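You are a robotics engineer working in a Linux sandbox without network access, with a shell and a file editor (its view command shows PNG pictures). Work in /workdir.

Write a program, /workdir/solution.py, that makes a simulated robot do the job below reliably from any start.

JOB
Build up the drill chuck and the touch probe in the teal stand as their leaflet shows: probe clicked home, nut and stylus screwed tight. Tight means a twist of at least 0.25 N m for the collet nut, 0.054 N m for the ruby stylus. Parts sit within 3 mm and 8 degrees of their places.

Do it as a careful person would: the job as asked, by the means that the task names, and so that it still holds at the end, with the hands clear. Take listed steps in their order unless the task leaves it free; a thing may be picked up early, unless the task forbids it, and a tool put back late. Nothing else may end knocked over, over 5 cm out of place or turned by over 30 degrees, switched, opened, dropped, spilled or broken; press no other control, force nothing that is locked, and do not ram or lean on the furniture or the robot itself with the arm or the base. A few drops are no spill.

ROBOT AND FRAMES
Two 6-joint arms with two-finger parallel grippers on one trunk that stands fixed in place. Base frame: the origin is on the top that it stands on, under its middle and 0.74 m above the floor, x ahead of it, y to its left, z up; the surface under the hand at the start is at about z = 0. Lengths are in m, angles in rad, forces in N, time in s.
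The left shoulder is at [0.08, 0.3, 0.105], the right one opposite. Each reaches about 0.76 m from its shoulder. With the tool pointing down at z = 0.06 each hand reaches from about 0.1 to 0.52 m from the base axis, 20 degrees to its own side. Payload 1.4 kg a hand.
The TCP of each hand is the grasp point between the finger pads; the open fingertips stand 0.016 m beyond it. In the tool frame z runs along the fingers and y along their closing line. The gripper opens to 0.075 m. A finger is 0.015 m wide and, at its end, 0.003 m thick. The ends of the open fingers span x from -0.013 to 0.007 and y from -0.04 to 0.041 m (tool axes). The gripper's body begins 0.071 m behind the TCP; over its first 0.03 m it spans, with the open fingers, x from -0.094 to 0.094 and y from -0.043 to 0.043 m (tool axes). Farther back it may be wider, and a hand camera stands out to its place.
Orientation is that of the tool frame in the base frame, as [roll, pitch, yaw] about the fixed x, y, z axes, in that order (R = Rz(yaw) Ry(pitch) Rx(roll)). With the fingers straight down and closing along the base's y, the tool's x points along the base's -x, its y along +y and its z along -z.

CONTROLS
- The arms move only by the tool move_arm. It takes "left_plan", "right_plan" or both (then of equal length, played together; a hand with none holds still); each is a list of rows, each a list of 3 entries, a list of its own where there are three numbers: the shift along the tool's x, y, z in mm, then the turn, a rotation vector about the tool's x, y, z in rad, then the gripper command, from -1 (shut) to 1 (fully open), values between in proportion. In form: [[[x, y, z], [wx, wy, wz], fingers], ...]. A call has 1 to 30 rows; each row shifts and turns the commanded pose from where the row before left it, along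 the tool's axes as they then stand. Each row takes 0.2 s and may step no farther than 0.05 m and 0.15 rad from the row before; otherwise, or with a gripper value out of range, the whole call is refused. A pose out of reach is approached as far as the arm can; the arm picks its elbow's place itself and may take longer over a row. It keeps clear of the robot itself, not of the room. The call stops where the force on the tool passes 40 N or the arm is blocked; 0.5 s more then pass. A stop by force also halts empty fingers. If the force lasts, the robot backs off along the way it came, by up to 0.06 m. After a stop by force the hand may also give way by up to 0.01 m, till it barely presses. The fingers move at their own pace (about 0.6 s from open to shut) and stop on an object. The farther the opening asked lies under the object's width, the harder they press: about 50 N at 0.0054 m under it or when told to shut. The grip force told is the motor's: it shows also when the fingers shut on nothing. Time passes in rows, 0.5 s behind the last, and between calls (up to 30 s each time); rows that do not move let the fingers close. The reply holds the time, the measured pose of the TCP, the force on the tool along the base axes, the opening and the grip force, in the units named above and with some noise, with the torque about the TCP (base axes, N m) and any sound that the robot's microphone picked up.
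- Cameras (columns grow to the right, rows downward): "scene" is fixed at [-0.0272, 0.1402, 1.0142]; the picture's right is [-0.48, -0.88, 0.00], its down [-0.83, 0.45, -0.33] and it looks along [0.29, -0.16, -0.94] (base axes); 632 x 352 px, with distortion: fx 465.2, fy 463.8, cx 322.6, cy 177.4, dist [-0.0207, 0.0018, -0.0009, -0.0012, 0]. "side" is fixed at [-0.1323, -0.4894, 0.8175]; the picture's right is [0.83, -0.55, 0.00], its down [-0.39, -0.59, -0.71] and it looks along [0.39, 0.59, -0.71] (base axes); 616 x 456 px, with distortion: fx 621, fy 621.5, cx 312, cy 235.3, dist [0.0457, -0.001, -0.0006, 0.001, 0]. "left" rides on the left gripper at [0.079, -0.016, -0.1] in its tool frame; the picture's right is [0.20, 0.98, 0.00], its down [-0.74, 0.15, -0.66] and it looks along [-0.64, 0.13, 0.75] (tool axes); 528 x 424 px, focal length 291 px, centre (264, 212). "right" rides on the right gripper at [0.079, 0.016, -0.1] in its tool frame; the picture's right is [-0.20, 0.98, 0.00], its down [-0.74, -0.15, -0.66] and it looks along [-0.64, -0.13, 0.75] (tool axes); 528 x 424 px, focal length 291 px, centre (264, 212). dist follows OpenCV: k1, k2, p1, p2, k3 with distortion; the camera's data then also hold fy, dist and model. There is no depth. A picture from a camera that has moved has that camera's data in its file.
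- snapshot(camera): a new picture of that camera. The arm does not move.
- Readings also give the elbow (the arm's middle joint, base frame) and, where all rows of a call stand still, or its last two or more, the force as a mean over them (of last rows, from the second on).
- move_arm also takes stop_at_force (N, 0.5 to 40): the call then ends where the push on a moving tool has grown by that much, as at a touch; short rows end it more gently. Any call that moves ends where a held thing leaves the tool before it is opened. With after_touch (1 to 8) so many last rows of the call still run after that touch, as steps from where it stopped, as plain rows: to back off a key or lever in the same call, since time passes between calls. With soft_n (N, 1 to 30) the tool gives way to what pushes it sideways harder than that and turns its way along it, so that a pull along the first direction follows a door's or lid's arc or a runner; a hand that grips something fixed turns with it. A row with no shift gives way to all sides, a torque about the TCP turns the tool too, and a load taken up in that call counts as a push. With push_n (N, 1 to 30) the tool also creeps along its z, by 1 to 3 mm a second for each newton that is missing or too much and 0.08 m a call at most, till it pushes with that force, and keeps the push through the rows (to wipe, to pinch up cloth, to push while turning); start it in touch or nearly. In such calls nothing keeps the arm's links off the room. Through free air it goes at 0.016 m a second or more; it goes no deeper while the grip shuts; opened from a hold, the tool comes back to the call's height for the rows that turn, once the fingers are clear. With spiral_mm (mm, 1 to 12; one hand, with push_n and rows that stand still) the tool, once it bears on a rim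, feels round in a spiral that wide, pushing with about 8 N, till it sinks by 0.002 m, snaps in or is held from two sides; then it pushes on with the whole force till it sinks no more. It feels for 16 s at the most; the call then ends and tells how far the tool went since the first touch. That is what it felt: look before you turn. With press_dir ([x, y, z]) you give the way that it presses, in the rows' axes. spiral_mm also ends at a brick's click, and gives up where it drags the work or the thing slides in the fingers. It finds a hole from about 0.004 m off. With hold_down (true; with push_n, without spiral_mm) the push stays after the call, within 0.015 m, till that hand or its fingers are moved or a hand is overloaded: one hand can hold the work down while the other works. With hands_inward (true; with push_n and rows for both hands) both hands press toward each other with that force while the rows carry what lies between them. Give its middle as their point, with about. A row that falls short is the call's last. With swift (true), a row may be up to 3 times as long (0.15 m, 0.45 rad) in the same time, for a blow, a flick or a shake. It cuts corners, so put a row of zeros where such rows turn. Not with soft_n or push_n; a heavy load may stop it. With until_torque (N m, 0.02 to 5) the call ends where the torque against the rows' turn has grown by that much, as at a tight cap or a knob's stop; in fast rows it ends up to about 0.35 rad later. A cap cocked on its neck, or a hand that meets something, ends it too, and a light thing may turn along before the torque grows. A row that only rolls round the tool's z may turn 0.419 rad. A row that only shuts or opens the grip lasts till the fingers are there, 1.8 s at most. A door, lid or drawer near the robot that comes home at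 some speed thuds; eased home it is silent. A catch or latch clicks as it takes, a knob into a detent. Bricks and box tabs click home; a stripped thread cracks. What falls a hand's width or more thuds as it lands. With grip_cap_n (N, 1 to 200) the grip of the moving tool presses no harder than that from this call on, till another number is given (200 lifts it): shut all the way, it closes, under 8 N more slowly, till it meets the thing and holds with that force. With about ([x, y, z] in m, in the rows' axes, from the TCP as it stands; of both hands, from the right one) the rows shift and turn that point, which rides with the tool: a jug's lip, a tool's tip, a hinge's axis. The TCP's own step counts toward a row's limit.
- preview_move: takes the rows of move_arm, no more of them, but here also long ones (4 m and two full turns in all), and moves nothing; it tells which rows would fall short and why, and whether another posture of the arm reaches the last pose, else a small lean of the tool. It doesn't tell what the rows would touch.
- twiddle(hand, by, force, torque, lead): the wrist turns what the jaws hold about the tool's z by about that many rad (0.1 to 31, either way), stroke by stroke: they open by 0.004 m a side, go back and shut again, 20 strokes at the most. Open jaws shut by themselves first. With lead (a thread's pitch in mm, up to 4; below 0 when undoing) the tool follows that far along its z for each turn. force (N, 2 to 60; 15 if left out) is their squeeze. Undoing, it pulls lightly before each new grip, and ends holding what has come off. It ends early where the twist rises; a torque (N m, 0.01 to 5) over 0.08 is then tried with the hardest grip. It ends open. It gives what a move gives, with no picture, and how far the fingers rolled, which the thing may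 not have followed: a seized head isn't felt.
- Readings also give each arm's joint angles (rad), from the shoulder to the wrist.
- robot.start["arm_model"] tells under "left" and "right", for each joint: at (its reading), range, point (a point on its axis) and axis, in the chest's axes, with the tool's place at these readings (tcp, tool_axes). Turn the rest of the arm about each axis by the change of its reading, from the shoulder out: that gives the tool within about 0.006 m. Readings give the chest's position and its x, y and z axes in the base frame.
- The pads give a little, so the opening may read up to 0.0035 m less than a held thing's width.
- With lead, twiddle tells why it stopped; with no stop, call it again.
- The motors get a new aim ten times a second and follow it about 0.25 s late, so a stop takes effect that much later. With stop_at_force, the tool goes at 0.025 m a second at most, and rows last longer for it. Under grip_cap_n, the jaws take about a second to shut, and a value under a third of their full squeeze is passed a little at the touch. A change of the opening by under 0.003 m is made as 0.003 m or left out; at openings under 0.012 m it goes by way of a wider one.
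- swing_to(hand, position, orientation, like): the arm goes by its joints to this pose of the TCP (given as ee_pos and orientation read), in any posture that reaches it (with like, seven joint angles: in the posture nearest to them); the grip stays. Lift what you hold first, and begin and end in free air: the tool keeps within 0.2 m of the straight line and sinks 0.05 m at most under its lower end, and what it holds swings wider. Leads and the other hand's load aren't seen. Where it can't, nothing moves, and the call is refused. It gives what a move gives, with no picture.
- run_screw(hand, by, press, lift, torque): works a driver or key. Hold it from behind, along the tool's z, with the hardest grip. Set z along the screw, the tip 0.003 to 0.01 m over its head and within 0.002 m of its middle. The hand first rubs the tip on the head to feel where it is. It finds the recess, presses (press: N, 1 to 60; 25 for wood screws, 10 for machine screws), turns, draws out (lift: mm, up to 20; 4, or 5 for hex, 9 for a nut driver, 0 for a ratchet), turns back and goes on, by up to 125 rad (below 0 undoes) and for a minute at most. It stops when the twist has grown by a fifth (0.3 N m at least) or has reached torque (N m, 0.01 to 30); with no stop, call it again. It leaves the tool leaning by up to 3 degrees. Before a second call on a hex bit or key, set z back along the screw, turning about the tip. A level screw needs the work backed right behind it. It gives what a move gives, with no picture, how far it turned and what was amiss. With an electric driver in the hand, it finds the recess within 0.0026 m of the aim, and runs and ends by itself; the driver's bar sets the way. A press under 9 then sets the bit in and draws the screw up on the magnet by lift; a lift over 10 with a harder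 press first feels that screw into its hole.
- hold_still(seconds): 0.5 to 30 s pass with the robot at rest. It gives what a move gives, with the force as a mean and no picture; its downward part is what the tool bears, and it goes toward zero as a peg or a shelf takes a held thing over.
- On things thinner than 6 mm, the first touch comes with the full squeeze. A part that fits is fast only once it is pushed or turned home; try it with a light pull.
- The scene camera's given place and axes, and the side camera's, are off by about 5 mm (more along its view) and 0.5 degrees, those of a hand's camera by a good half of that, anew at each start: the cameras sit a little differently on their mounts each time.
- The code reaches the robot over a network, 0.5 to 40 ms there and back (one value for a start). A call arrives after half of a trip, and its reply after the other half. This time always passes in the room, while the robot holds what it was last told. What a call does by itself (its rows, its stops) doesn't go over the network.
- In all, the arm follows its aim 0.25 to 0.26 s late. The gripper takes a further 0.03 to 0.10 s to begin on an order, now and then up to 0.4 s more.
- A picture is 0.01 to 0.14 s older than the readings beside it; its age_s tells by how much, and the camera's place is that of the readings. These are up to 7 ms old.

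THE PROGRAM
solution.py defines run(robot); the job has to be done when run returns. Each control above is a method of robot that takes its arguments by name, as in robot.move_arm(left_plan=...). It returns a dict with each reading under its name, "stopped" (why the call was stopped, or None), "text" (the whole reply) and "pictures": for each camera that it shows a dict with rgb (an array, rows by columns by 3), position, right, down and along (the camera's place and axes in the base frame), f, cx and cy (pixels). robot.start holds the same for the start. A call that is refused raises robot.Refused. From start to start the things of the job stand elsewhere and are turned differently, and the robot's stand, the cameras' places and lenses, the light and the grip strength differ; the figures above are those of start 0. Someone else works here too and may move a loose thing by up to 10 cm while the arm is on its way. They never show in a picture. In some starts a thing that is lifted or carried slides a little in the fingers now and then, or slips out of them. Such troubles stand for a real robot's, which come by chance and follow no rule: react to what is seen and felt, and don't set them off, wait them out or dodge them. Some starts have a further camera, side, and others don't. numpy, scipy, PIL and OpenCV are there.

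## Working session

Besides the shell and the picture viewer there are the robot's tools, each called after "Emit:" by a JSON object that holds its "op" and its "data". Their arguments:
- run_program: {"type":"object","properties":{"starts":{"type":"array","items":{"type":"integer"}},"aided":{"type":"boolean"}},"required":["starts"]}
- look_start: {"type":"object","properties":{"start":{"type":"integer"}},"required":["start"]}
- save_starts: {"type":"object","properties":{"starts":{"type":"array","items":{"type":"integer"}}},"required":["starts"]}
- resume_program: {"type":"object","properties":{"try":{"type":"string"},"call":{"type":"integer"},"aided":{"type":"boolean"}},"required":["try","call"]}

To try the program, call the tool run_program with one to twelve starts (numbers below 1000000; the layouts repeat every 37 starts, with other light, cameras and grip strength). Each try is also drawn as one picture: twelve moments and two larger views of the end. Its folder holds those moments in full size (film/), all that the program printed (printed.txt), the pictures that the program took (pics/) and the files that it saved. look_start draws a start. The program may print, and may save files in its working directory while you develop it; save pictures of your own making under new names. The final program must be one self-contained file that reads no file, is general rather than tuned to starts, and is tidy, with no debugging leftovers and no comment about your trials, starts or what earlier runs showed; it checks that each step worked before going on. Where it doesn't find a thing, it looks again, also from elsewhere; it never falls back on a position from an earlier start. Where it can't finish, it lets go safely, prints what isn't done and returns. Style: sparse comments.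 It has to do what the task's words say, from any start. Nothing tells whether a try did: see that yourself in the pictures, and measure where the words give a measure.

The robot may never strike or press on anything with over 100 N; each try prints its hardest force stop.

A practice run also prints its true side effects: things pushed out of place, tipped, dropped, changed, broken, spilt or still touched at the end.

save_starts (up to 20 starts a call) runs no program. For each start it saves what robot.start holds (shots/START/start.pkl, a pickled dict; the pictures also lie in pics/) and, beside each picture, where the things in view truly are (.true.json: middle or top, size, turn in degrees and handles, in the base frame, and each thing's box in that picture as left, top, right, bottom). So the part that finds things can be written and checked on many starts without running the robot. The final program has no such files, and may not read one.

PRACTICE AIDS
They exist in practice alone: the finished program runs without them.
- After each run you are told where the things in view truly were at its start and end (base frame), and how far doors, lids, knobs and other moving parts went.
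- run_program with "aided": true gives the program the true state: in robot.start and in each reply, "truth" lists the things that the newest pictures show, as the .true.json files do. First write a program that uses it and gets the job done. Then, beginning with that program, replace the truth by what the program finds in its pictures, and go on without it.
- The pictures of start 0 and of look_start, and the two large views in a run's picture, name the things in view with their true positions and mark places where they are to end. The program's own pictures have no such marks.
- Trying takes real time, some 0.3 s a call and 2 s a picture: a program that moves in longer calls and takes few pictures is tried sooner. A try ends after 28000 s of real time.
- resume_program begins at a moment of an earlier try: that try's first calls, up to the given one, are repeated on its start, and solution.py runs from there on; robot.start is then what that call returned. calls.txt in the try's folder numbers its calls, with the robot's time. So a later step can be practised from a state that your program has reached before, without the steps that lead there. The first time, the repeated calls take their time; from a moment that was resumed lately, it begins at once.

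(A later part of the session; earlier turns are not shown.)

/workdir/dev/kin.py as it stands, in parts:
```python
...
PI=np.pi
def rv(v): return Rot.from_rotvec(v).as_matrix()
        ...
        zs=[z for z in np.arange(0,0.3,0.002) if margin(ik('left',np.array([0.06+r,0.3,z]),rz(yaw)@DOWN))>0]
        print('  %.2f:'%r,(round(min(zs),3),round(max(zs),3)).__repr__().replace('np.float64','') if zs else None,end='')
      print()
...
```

View /workdir/tmp/l.png

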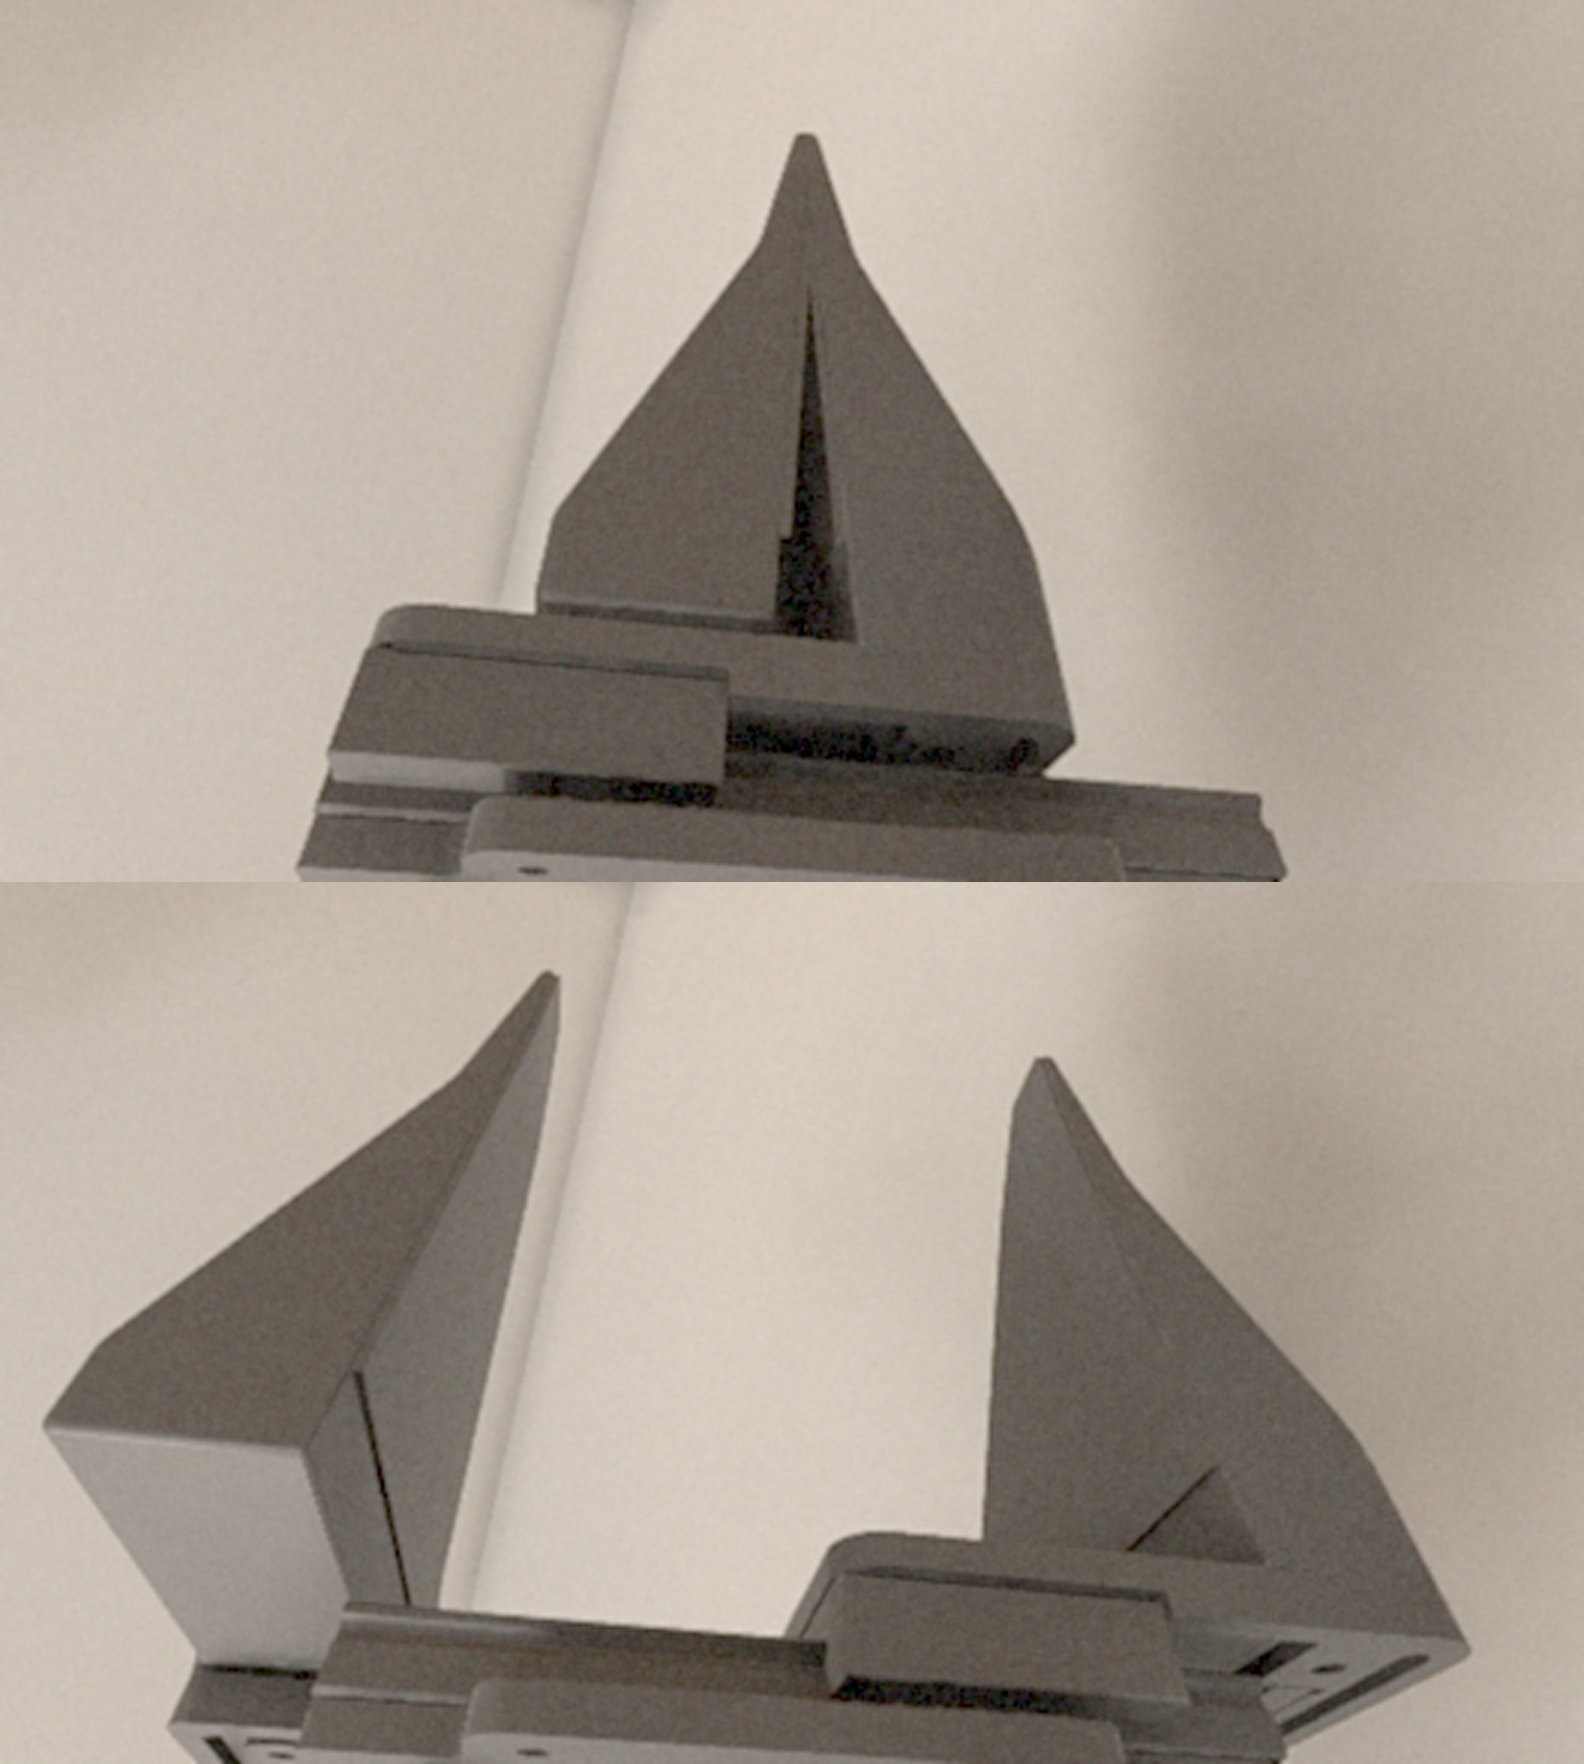

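View /workdir/runs/005_start9/film.png

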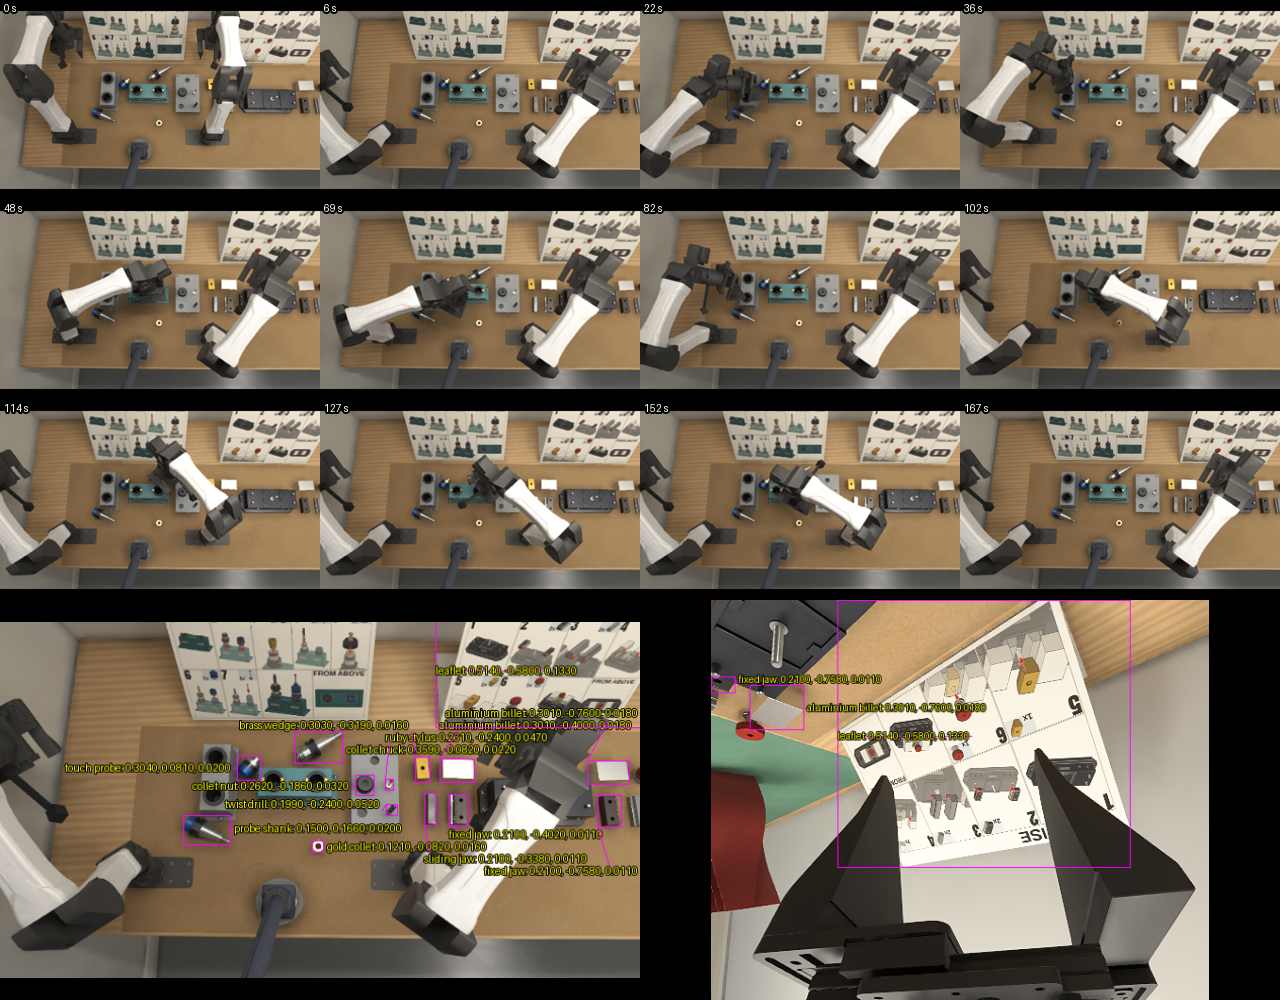

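```bash
cd /workdir; cat > dev/vis0.py <<'E'
import cv2, numpy as np, pickle, glob, json, sys
sys.path.insert(0,'/workdir/dev')
from kin import *
np.set_printoptions(precision=4,suppress=True,linewidth=200)
def unit(v): return v/np.maximum(np.linalg.norm(v,axis=-1,keepdims=True),1e-12)
class View:
    def __init__(s,pic):
        s.rgb=pic['rgb']; s.img=cv2.GaussianBlur(s.rgb.astype(np.float32),(0,0),0.6)
        s.p=np.array(pic['position'],float); s.R=Rot.from_matrix(np.column_stack([pic['right'],pic['down'],pic['along']])).as_matrix()
        s.f=np.array([pic['f'],pic.get('fy',pic['f'])]); s.c=np.array([pic['cx'],pic['cy']])-0.5
        s.dist=pic.get('dist'); s.mask=np.ones(s.rgb.shape[:2],bool)
    def project(s,P,p=None,R=None):
        C=(P-(s.p if p is None else p))@(s.R if R is None else R)
        x=C[...,:2]/np.maximum(C[...,2:],1e-3)
        if s.dist is not None:
            k1,k2,p1,p2,k3=s.dist; r2=np.minimum((x*x).sum(-1,keepdims=True),4); xy=x[...,:1]*x[...,1:]
            x=x*(1+r2*(k1+r2*(k2+r2*k3)))+2*xy*[p1,p2]+(r2+2*x*x)*[p2,p1]
        return x*s.f+s.c
    def sees(s,u,m=3):
        h,w=s.mask.shape; ok=(u[:,0]>m)&(u[:,0]<w-1-m)&(u[:,1]>m)&(u[:,1]<h-1-m)
        i=np.rint(np.clip(u,0,[w-1,h-1])).astype(int); return ok&s.mask[i[:,1],i[:,0]]
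def line(a,b,n):
    a,b=np.array(a,float),np.array(b,float); t=((np.arange(n)+.5)/n)[:,None]
    return np.hstack([a+(b-a)*t,np.tile(unit(b-a),(n,1))])
def circle(c,r,n):
    a=(np.arange(n)+.5)*2*PI/n
    return np.column_stack([c[0]+r*np.cos(a),c[1]+r*np.sin(a),a*0+c[2],-np.sin(a),np.cos(a),a*0])
def rect(x,y,z,n=(8,8),c=(0,0)):
    P=[(c[0]-x,c[1]-y,z),(c[0]+x,c[1]-y,z),(c[0]+x,c[1]+y,z),(c[0]-x,c[1]+y,z)]
    return np.vstack([line(P[i],P[(i+1)%4],n[i%2]) for i in range(4)])
def posts(x,y,z0,z1,n): return np.vstack([line((a*x,b*y,z0),(a*x,b*y,z1),n) for a in(-1,1) for b in(-1,1)])
def hidden(P,eye,boxes,cones):
    d=eye-P; out=np.zeros(len(P),bool); d=np.where(np.abs(d)<1e-9,1e-9,d)
    for lo,hi in boxes:
        a=(np.array(lo)+3e-4-P)/d;b=(np.array(hi)-3e-4-P)/d
        out|=np.maximum(np.minimum(a,b).max(1),0)<np.minimum(np.maximum(a,b).min(1),1)
    for cx,cy,z0,z1,r0,r1 in cones:
        a=(z0+2e-4-P[:,2])/d[:,2];b=(z1-2e-4-P[:,2])/d[:,2]
        t0=np.maximum(np.minimum(a,b),0);t1=np.minimum(np.maximum(a,b),1)
        k=(r1-r0)/(z1-z0); x=P[:,0]-cx;y=P[:,1]-cy;r=r0-2e-4+k*(P[:,2]-z0);dr=k*d[:,2]
        A=d[:,0]**2+d[:,1]**2-dr*dr;B=x*d[:,0]+y*d[:,1]-r*dr;C=x*x+y*y-r*r
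        f=lambda t:(A*t+2*B)*t+C
        out|=(t0<t1)&(np.minimum(np.minimum(f(t0),f(t1)),f(np.clip(-B/np.where(A>1e-12,A,1e-12),t0,t1)))<0)
    return out
def normals(v,E):
    u=v.project(E[:,:3]); t=unit(v.project(E[:,:3]+1e-4*E[:,3:6])-u)
    return u,np.column_stack([-t[:,1],t[:,0]])
def search(v,u,n,L,floor=3.):
    s=np.arange(-L-1.5,L+1.6,0.5); t=np.column_stack([n[:,1],-n[:,0]])
    prof=0
    for k in(-1.2,0,1.2):
        xy=((u+k*t)[:,None]+s[None,:,None]*n[:,None]).astype(np.float32)
        prof=prof+cv2.remap(v.img,xy[...,0],xy[...,1],cv2.INTER_CUBIC,borderMode=cv2.BORDER_REPLICATE)/3
    g=np.linalg.norm(prof[:,2:]-prof[:,:-2],axis=2); s=s[2:-2]
    m=g[:,1:-1]; peak=(m>=g[:,:-2])&(m>g[:,2:])
    sc=peak*np.sqrt(m)*np.exp(-0.5*(s/(0.7*L))**2); j=sc.argmax(1); i=np.arange(len(u))
    a,b,c=g[i,j],g[i,j+1],g[i,j+2]
    off=s[j]+0.25*(a-c)/np.minimum(a-2*b+c,-1e-6)
    w=np.where(sc[i,j]>0,np.clip((b-floor)/(3*floor),0,1),0)
    return np.where(w>0,off,0),w
def orient_maps(v,blur):
    gx=cv2.Sobel(v.img,cv2.CV_32F,1,0)/8;gy=cv2.Sobel(v.img,cv2.CV_32F,0,1)/8
    M=[]
    for a in np.arange(8)*PI/8:
        c,s=np.float32(np.cos(a)),np.float32(np.sin(a))
        g=np.linalg.norm(gx*c+gy*s,axis=2);o=np.linalg.norm(gy*c-gx*s,axis=2)
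        m=np.maximum(g-1.5*o-1,0); m=m/(m+4)*v.mask
        m=m.astype(np.float32); M.append(cv2.GaussianBlur(m,(0,0),blur)-cv2.GaussianBlur(m,(0,0),6)*0.7)
    return np.array(M)
def coarse(v,u,n,reach=44,rolls=np.arange(-.12,.121,.02),scales=(0.96,1,1.04)):
    M=orient_maps(v,1.5); pad=reach+80; M=np.pad(M,((0,0),(pad,pad),(pad,pad)))
    c=u.mean(0); best=(-1e9,None)
    for a in rolls:
      for k in scales:
        Q=np.array([[np.cos(a),-np.sin(a)],[np.sin(a),np.cos(a)]])
        w=(u-c)@Q.T*k+c; b=np.rint((np.arctan2(n[:,1],n[:,0])+a)/(PI/8)).astype(int)%8
        i=np.rint(w).astype(int)+pad; acc=0
        for (x,y),bb in zip(i,b): acc=acc+M[bb,y-reach:y+reach+1:2,x-reach:x+reach+1:2]
        j=np.unravel_index(acc.argmax(),acc.shape)
        if acc[j]>best[0]: best=(acc[j],w+np.array([j[1],j[0]])*2-reach)
    return best[0]/len(u),best[1]
HANDMASK=np.array([(186,142),(197,150),(195,190),(160,360),(262,368),(275,335),(320,335),(326,190),(345,172),(362,180),(390,220),(470,300),(505,385),(480,424),(40,424),(2,308),(25,272),(140,182)])
def handmask(v,side):
    P=HANDMASK.copy()
    if side=='right': P[:,0]=527-P[:,0]
    m=np.zeros(v.mask.shape,np.uint8);cv2.fillPoly(m,[P],1)
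    m=cv2.dilate(m,np.ones((17,17),np.uint8)); m[355:]=1; v.mask=m==0
def draw(v,u,name=None,sc=2,col=(0,0,255),im=None):
    if im is None: im=cv2.resize(np.ascontiguousarray(v.rgb[...,::-1]),None,fx=sc,fy=sc,interpolation=cv2.INTER_CUBIC)
    for x,y in u: cv2.circle(im,(int(round(((x+.5)*sc-.5)*16)),int(round(((y+.5)*sc-.5)*16))),16,col,-1,cv2.LINE_AA,4)
    if name: cv2.imwrite(name,im)
    return im
E
cat > dev/geo_fix.py <<'E'
from vis0 import *
from scipy.optimize import least_squares
G=dict(tx=.255,ty=.209,hx=.031,hy=.078,hz=.074,bx=.042,by=.092,bz=.005,sy=.0465,ro=.025,ri=.016,rz=.079,
 lx=.026,ly=.0465,lz=.05,lh=.009,
 gx=.263,gy=.381,ghx=.073,ghy=.028,ghz=.074,gbx=.085,gby=.033,gbz=.003,gs=.041,gro=.024,gri=.016,grz=.079,
 px=.258,py=.031,phx=.088,phy=.054,pz=.02,h1x=.197,h1y=.061,h1r=.0125,h2x=.32,h2y=.031,h2r=.011)
def model(g,dy):
    E=[];B=[];C=[]
    def add(e,c): e=e.copy();e[:,:3]+=c;E.append(e)
    c=np.array([g['tx'],g['ty']+dy,0])
    add(rect(g['hx'],g['hy'],g['hz'],(10,24)),c);add(rect(g['hx'],g['hy'],g['bz'],(5,12)),c);add(posts(g['hx'],g['hy'],g['bz'],g['hz'],8),c)
    add(rect(g['bx'],g['by'],g['bz'],(10,20)),c);add(rect(g['bx'],g['by'],0,(5,10)),c)
    B+=[(c-[g['hx'],g['hy'],0],c+[g['hx'],g['hy'],g['hz']]),(c-[g['bx'],g['by'],0],c+[g['bx'],g['by'],g['bz']])]
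    for k in(-1,1):
        s=c+[0,k*g['sy'],0]
        add(circle((0,0,g['rz']),g['ro'],24),s);add(circle((0,0,g['hz']),g['ro'],24),s);add(circle((0,0,g['rz']),g['ri'],20),s)
        C.append((s[0],s[1],g['hz'],g['rz'],g['ro'],g['ro']))
        for j in(-1,1): B.append((s+[-.009,j*.021-.0065,g['rz']-.001],s+[.009,j*.021+.0065,g['rz']+.010]))
        x=-g['hx'];y0=k*g['ly']-g['lx'];y1=y0+2*g['lx'];z0=g['lz']-g['lh'];z1=z0+2*g['lh']
        for a,b,n in(((x,y0,z0),(x,y1,z0),8),((x,y0,z1),(x,y1,z1),8),((x,y0,z0),(x,y0,z1),3),((x,y1,z0),(x,y1,z1),3)): add(line(a,b,n),c)
    c=np.array([g['gx'],g['gy']+dy,0])
    add(rect(g['ghx'],g['ghy'],g['ghz'],(20,8)),c);add(posts(g['ghx'],g['ghy'],g['gbz'],g['ghz'],8),c);add(rect(g['gbx'],g['gby'],g['gbz'],(16,8)),c)
    B+=[(c-[g['ghx'],g['ghy'],0],c+[g['ghx'],g['ghy'],g['ghz']])]
    for k in(-1,1):
        s=c+[k*g['gs'],0,0]
        add(circle((0,0,g['grz']),g['gro'],20),s);add(circle((0,0,g['ghz']),g['gro'],20),s);add(circle((0,0,g['grz']),g['gri'],16),s)
        C.append((s[0],s[1],g['ghz'],g['grz'],g['gro'],g['gro']))
    c=np.array([g['px'],g['py']+dy,0])
    add(rect(g['phx'],g['phy'],g['pz'],(24,14)),c);add(rect(g['phx'],g['phy'],0,(12,7)),c)
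    B+=[(c-[g['phx'],g['phy'],0],c+[g['phx'],g['phy'],g['pz']])]
    for h in('h1','h2'): add(circle((0,0,g['pz']),g[h+'r'],12),[g[h+'x'],g[h+'y']+dy,0])
    return np.vstack(E),B,C
def vis(v,E,B,C):
    u,n=normals(v,E); return np.flatnonzero(v.sees(u)&((E[:,:3]-v.p)@v.R[:,2]>0.03)&~hidden(E[:,:3],v.p,B,C))
def jac(v,P,n):
    u=v.project(P);J=[]
    for k in range(6):
        d=np.zeros(6);d[k]=1e-5
        J.append((v.project(P,v.p+d[:3],rv(d[3:])@v.R)-u)/1e-5)
    J=np.stack(J,-1)
    return J if n is None else np.einsum('nij,ni->nj',J,n)
def step(v,d): v.p=v.p+d[:3];v.R=rv(d[3:])@v.R
def refine(v,M,Ls=(6,4,3,3,2),prior=np.array([.01]*3+[.05]*3)):
    for L in Ls:
        i=vis(v,*M);E=M[0][i]
        if len(i)<30: return 0,0,9
        u,n=normals(v,E);o,w=search(v,u,n,L);J=jac(v,E[:,:3],n);d=np.zeros(6)
        for it in range(6):
            W=w/(1+((o-J@d)/(L/4))**2)**2
            d=np.linalg.solve(J.T@(J*W[:,None])+np.diag(1/prior**2),J.T@(W*o))
        step(v,d)
    r=o-J@d; good=(w>0.3)&(np.abs(r)<1)
    return len(i),good.mean(),np.sqrt((r[good]**2).mean())
def locate(v,M):
    i=vis(v,*M)
    if len(i)<60: return 0,0,9
    E=M[0][i[::2]];u,n=normals(v,E);sc,w=coarse(v,u,n)
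    for it in range(3):
        J=jac(v,E[:,:3],None).reshape(-1,6);step(v,np.linalg.solve(J.T@J+np.diag(1/np.array([.001]*3+[.05]*3)**2),J.T@(w-v.project(E[:,:3])).ravel()))
    return refine(v,M)
def load(run):
    L=pickle.load(open(run+'/log.pkl','rb'));out=[]
    dy=[t for t in L[0][2]['truth'] if t['name']=='twist drill'][0]['centre'][1];last=L[0][2];prev=last
    for k,(n,a,r) in enumerate(L):
        if 'left_ee_pos' in r: prev=last;last=r
        if n=='snapshot' and a['camera'] in('left','right'):
            s=a['camera'];v=View(r['pictures'][s]);handmask(v,s);v.side=s;v.dy=dy;v.name=f'{run}:{k}';v.run=run;v.k=k
            v.q=np.array(last[s+'_joint angles'])[[0,1,3,4,5,6]];v.qprev=np.array(prev[s+'_joint angles'])[[0,1,3,4,5,6]];v.read=last;v.p0=v.p.copy();v.R0=v.R.copy();v.truth=r.get('truth')
            if last[s+'_opening']>0.07: out.append(v)
    return out
def ba(V,G,keys,L):
    n=len(keys);H=np.zeros((n,n));b=np.zeros(n);store=[]
    E0=model(G,0)[0];dE=[]
    for k in keys: g=dict(G);g[k]+=1e-5;dE.append((model(g,0)[0]-E0)[:,:3])
    for v in V:
        M=model(G,v.dy);i=vis(v,*M);E=M[0][i];u,nn=normals(v,E);o,w=search(v,u,nn,L);J=jac(v,E[:,:3],nn)
        K=np.column_stack([((v.project(E[:,:3]+d[i])-u)*nn).sum(1)/1e-5 for d in dE]);W=w/(1+(o/(L/3))**2)**2
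        A=J.T@(J*W[:,None])+np.diag(1/np.array([.01]*3+[.05]*3)**2);Cc=J.T@(K*W[:,None]);Ai=np.linalg.inv(A)
        H+=K.T@(K*W[:,None])-Cc.T@Ai@Cc;b+=K.T@(W*o)-Cc.T@Ai@(J.T@(W*o));store.append((Ai,Cc,J.T@(W*o)))
    x=np.linalg.solve(H+np.eye(n)/.002**2,b)
    for k,d in zip(keys,x): G[k]+=d
    for v,(Ai,Cc,e) in zip(V,store): step(v,Ai@(e-Cc@x))
if __name__=='__main__':
    V=load('runs/005_start0')+load('runs/005_start9')
    for v in V: v.fit=locate(v,model(G,v.dy))
    print([(v.fit[0],round(v.fit[1],2)) for v in V[::4]])
    good=[v for v in V if v.fit[0]>150 and v.fit[1]>0.35];print(len(good),len(V))
    keys=[k for k in G if k not in('tx','ty','pz')]
    for L in(8,8,8,6,6,6,5,5,4,4,4,3,3,3): ba(good,G,keys,L)
    print({k:round(float(x),4) for k,x in G.items()})
    for v in good: v.fit=refine(v,model(G,v.dy))
    print([(v.fit[0],round(v.fit[1],2),round(v.fit[2],2)) for v in good[::4]])
    ims=[draw(v,v.project(model(G,v.dy)[0][vis(v,*model(G,v.dy))][:,:3])) for v in good[::len(good)//4][:4]]
    cv2.imwrite('tmp/l.png',np.vstack([np.hstack([i[:700] for i in ims[:2]]),np.hstack([i[:700] for i in ims[2:]])]))
    pickle.dump(G,open('dev/G.pkl','wb'))
E
time python3 dev/geo_fix.py | sed 's/np.float64//g'
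```

```text
[(347, (0.46)), (226, (0.63)), (292, (0.7)), (220, (0.64)), (257, (0.6)), (210, (0.67)), (260, (0.68)), (273, (0.62)), (333, (0.64)), (0, 0), (356, (0.72)), (247, (0.6)), (197, (0.78)), (377, (0.6)), (198, (0.7)), (113, (0.51)), (201, (0.71)), (319, (0.64)), (193, (0.69)), (358, (0.6)), (434, (0.57)), (194, (0.73)), (282, (0.63)), (227, (0.61)), (295, (0.55)), (309, (0.5)), (300, (0.73)), (301, (0.6)), (419, (0.5)), (412, (0.57)), (381, (0.5))]
116 124
{'tx': 0.255, 'ty': 0.209, 'hx': 0.0336, 'hy': 0.0842, 'hz': 0.0755, 'bx': 0.0434, 'by': 0.0996, 'bz': 0.0068, 'sy': 0.0497, 'ro': 0.0252, 'ri': 0.0167, 'rz': 0.0839, 'lx': 0.0234, 'ly': 0.0498, 'lz': 0.0461, 'lh': 0.0089, 'gx': 0.2657, 'gy': 0.3941, 'ghx': 0.0791, 'ghy': 0.0318, 'ghz': 0.0751, 'gbx': 0.0927, 'gby': 0.038, 'gbz': 0.004, 'gs': 0.0444, 'gro': 0.0252, 'gri': 0.0173, 'grz': 0.0819, 'px': 0.2605, 'py': 0.0187, 'phx': 0.095, 'phy': 0.058, 'pz': 0.02, 'h1x': 0.1938, 'h1y': 0.0504, 'h1r': 0.0119, 'h2x': 0.325, 'h2y': 0.0186, 'h2r': 0.0109}
[(343, (0.87), (0.41)), (225, (1.0), (0.36)), (285, (0.93), (0.39)), (216, (0.89), (0.34)), (257, (0.92), (0.39)), (208, (0.94), (0.36)), (256, (0.91), (0.35)), (267, (0.92), (0.35)), (332, (0.89), (0.4)), (196, (0.95), (0.29)), (327, (0.89), (0.38)), (171, (0.89), (0.38)), (317, (0.91), (0.38)), (273, (0.89), (0.39)), (283, (0.89), (0.37)), (198, (0.89), (0.36)), (314, (0.9), (0.37)), (228, (0.95), (0.34)), (360, (0.89), (0.39)), (434, (0.97), (0.34)), (195, (0.93), (0.35)), (274, (0.95), (0.36)), (225, (0.96), (0.35)), (297, (0.97), (0.41)), (469, (0.95), (0.37)), (156, (0.97), (0.3)), (373, (0.88), (0.36)), (232, (0.95), (0.36)), (304, (0.92), (0.35))]
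real	0m19.400s
user	0m19.031s
sys	0m0.480s
```

View /workdir/tmp/l.png

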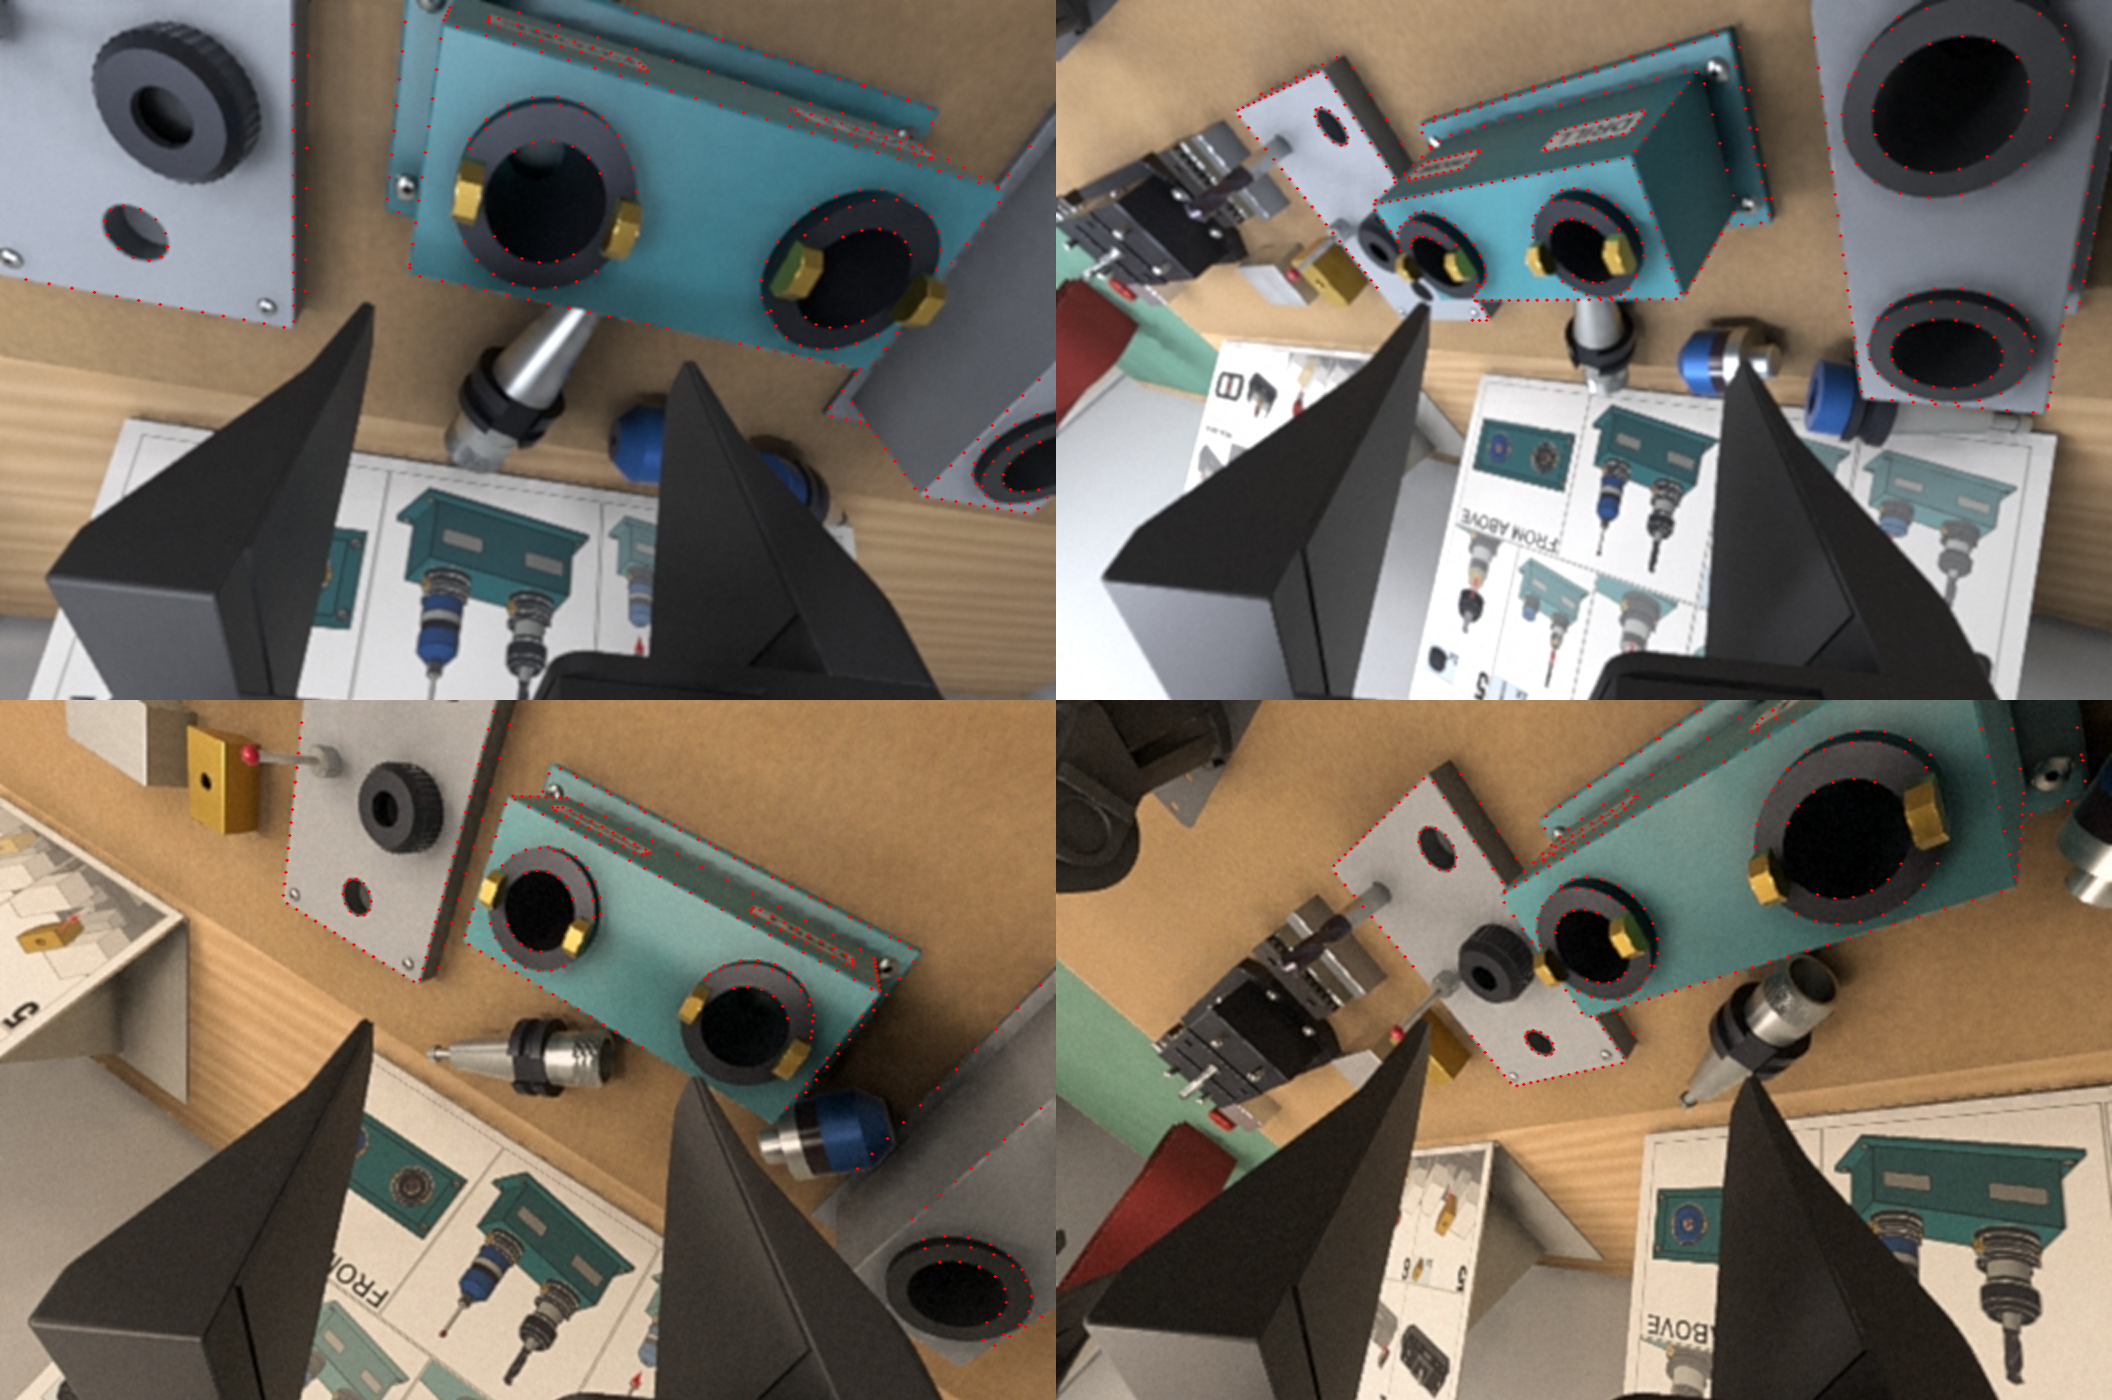

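```bash
cd /workdir; cat > dev/geo_fix2.py <<'E'
from geo_fix import *
G0=pickle.load(open('dev/G.pkl','rb'))
def scaled(k,tx,ty):
    g={a:b*k for a,b in G0.items()}
    for a in('gx','px','h1x','h2x'): g[a]=(G0[a]-G0['tx'])*k+tx
    for a in('gy','py','h1y','h2y'): g[a]=(G0[a]-G0['ty'])*k+ty
    g['tx']=tx;g['ty']=ty;return g
x=np.array([0.935,0.255,0.209]);V=[]
for i in range(40):
    s=pickle.load(open(f'shots/{i}/start.pkl','rb'))
    dy=[t for f in glob.glob(f'shots/{i}/pics/*.true.json') for t in json.load(open(f))['things'] if t['name']=='twist drill'][0]['centre'][1]
    for c in('scene','side'):
        v=View(s['pictures'][c]);v.dy=dy;v.p0=v.p.copy();v.R0=v.R.copy();M=model(scaled(*x),dy)
        E=M[0][vis(v,*M)]
        if len(E)<100: continue
        u,n=normals(v,E);sc,w=coarse(v,u,n,12,[-.01,0,.01],[1])
        J=jac(v,E[:,:3],None).reshape(-1,6);step(v,np.linalg.solve(J.T@J+np.diag(1/np.array([.0001]*3+[.05]*3)**2),J.T@(w-u).ravel()))
        f=refine(v,M,(2,2),np.array([.001]*3+[.01]*3))
        if f[1]>0.6: V.append(v)
print(len(V))
for it in range(5):
    H=np.zeros((3,3));b=np.zeros(3);st=[]
    E0=model(scaled(*x),0)[0];dE=[(model(scaled(*(x+d*1e-5)),0)[0]-E0)[:,:3] for d in np.eye(3)]
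    for v in V:
        M=model(scaled(*x),v.dy);i=vis(v,*M);E=M[0][i];u,nn=normals(v,E);o,w=search(v,u,nn,2);J=jac(v,E[:,:3],nn)
        K=np.column_stack([((v.project(E[:,:3]+d[i])-u)*nn).sum(1)/1e-5 for d in dE]);W=w/(1+(o/.6)**2)**2
        Pi=np.diag(1/np.array([.005]*3+[.008]*3)**2);cur=np.r_[v.p-v.p0,Rot.from_matrix(v.R@v.R0.T).as_rotvec()]
        A=J.T@(J*W[:,None])+Pi;Cc=J.T@(K*W[:,None]);Ai=np.linalg.inv(A);e=J.T@(W*o)-Pi@cur
        H+=K.T@(K*W[:,None])-Cc.T@Ai@Cc;b+=K.T@(W*o)-Cc.T@Ai@e;st.append((Ai,Cc,e))
    d=np.linalg.solve(H,b);x+=d;print(x,np.sqrt(np.diag(np.linalg.inv(H))))
    for v,(Ai,Cc,e) in zip(V,st): step(v,Ai@(e-Cc@d))
G=scaled(*x);print({k:round(float(x),4) for k,x in G.items()})
V=load('runs/005_start0')+load('runs/005_start9')+load('runs/005_start7')+load('runs/005_start4')
for v in V: v.fit=locate(v,model(G,v.dy))
good=[v for v in V if v.fit[0]>150 and v.fit[1]>0.7];print(len(good),len(V))
keys=[k for k in G if k not in('tx','ty','hy','hz')]
for L in(3,3,2,2,2): ba(good,G,keys,L)
print({k:round(float(x),4) for k,x in G.items()})
pickle.dump(G,open('dev/G2.pkl','wb'))
D=[]
for v in good:
    v.fit=refine(v,model(G,v.dy),(2,2));M=model(G,v.dy);E=M[0][vis(v,*M)];u,n=normals(v,E);o,w=search(v,u,n,2);J=jac(v,E[:,:3],n);W=w/(1+(o/.6)**2)**2
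    D.append(dict(run=v.run,k=v.k,side=v.side,q=v.q,qprev=v.qprev,p=v.p,R=v.R,p0=v.p0,R0=v.R0,H=J.T@(J*W[:,None]),read={a:b for a,b in v.read.items() if a not in('pictures','text','truth')},fit=v.fit))
pickle.dump(D,open('dev/D.pkl','wb'))
for d in D[:14]: print(d['side'],d['q'],(d['p']-d['p0'])*1000,np.degrees(Rot.from_matrix(d['R']@d['R0'].T).as_rotvec()).round(2))
E
time python3 dev/geo_fix2.py
```

```text
74
[0.9406 0.2554 0.2096] [0.0006 0.0008 0.0008]
[0.9431 0.2558 0.2098] [0.0006 0.0008 0.0008]
[0.9445 0.2561 0.2101] [0.0006 0.0008 0.0008]
[0.9454 0.2563 0.2103] [0.0006 0.0008 0.0008]
[0.9459 0.2565 0.2104] [0.0006 0.0008 0.0008]
{'tx': 0.2565, 'ty': 0.2104, 'hx': 0.0318, 'hy': 0.0797, 'hz': 0.0714, 'bx': 0.0411, 'by': 0.0942, 'bz': 0.0064, 'sy': 0.047, 'ro': 0.0239, 'ri': 0.0158, 'rz': 0.0794, 'lx': 0.0222, 'ly': 0.0471, 'lz': 0.0436, 'lh': 0.0084, 'gx': 0.2666, 'gy': 0.3854, 'ghx': 0.0748, 'ghy': 0.0301, 'ghz': 0.0711, 'gbx': 0.0877, 'gby': 0.0359, 'gbz': 0.0038, 'gs': 0.042, 'gro': 0.0238, 'gri': 0.0164, 'grz': 0.0775, 'px': 0.2617, 'py': 0.0304, 'phx': 0.0899, 'phy': 0.0549, 'pz': 0.0189, 'h1x': 0.1986, 'h1y': 0.0604, 'h1r': 0.0113, 'h2x': 0.3227, 'h2y': 0.0303, 'h2r': 0.0103}
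220 248
{'tx': 0.2565, 'ty': 0.2104, 'hx': 0.0318, 'hy': 0.0797, 'hz': 0.0714, 'bx': 0.0411, 'by': 0.0943, 'bz': 0.0065, 'sy': 0.0471, 'ro': 0.0239, 'ri': 0.0159, 'rz': 0.0795, 'lx': 0.0221, 'ly': 0.0471, 'lz': 0.0436, 'lh': 0.0083, 'gx': 0.2666, 'gy': 0.3856, 'ghx': 0.0749, 'ghy': 0.0302, 'ghz': 0.0709, 'gbx': 0.0878, 'gby': 0.036, 'gbz': 0.0037, 'gs': 0.0421, 'gro': 0.0238, 'gri': 0.0164, 'grz': 0.0774, 'px': 0.2617, 'py': 0.0302, 'phx': 0.0899, 'phy': 0.0549, 'pz': 0.019, 'h1x': 0.1986, 'h1y': 0.0602, 'h1r': 0.0114, 'h2x': 0.3228, 'h2y': 0.0301, 'h2r': 0.0105}
left [0.827 0.438 1.265 1.431 1.566 0.876] [ 4.9585  2.8066 -0.3758] [3.02 0.58 0.02]
left [ 0.923  0.136  1.62   1.391  1.569 -0.705] [4.922  3.7012 7.123 ] [3.54 0.65 0.31]
left [0.745 0.229 1.443 1.297 1.349 0.56 ] [2.9329 2.7194 0.5135] [ 3.38  1.   -0.02]
left [ 1.262 -0.23   1.986  0.951  1.71  -1.354] [4.0099 8.581  0.882 ] [ 3.72 -0.41  0.83]
left [ 1.096  0.014  1.637  1.393  1.613 -1.281] [2.8913 3.5457 5.769 ] [ 3.74 -0.54 -0.07]
left [0.716 0.22  1.508 1.412 1.574 0.36 ] [4.0834 2.9117 3.3277] [2.91 1.13 0.15]
left [0.616 0.016 1.724 1.293 1.569 0.988] [ 3.5124  3.3059 -0.9978] [2.65 1.64 0.02]
left [0.524 0.278 1.428 1.412 1.14  0.688] [5.8051 0.7136 1.1802] [ 2.76  1.75 -0.03]
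left [ 0.723 -0.136  1.738  1.386  1.365 -0.963] [1.9432 5.8966 6.519 ] [3.41 1.21 0.52]
left [ 1.004  0.185  1.454  1.358  1.391 -1.127] [2.6024 6.432  5.2777] [ 3.84 -0.1   0.28]
left [ 0.918  0.243  1.513  1.374  1.571 -0.377] [2.386  2.4109 5.5399] [ 3.42 -0.1  -0.16]
left [ 1.079  0.101  1.679  1.361  1.571 -1.379] [4.0059 3.0924 5.9983] [ 3.65 -0.65 -0.09]
left [ 1.182  0.099  1.616  1.241  1.609 -1.29 ] [4.3878 6.3572 3.7556] [ 3.84 -0.39  0.38]
left [ 1.059  0.072  1.688  1.381  1.573 -1.408] [4.1463 3.522  6.0805] [ 3.67 -0.6  -0.01]
real	0m39.273s
user	0m37.967s
sys	0m1.452s
```

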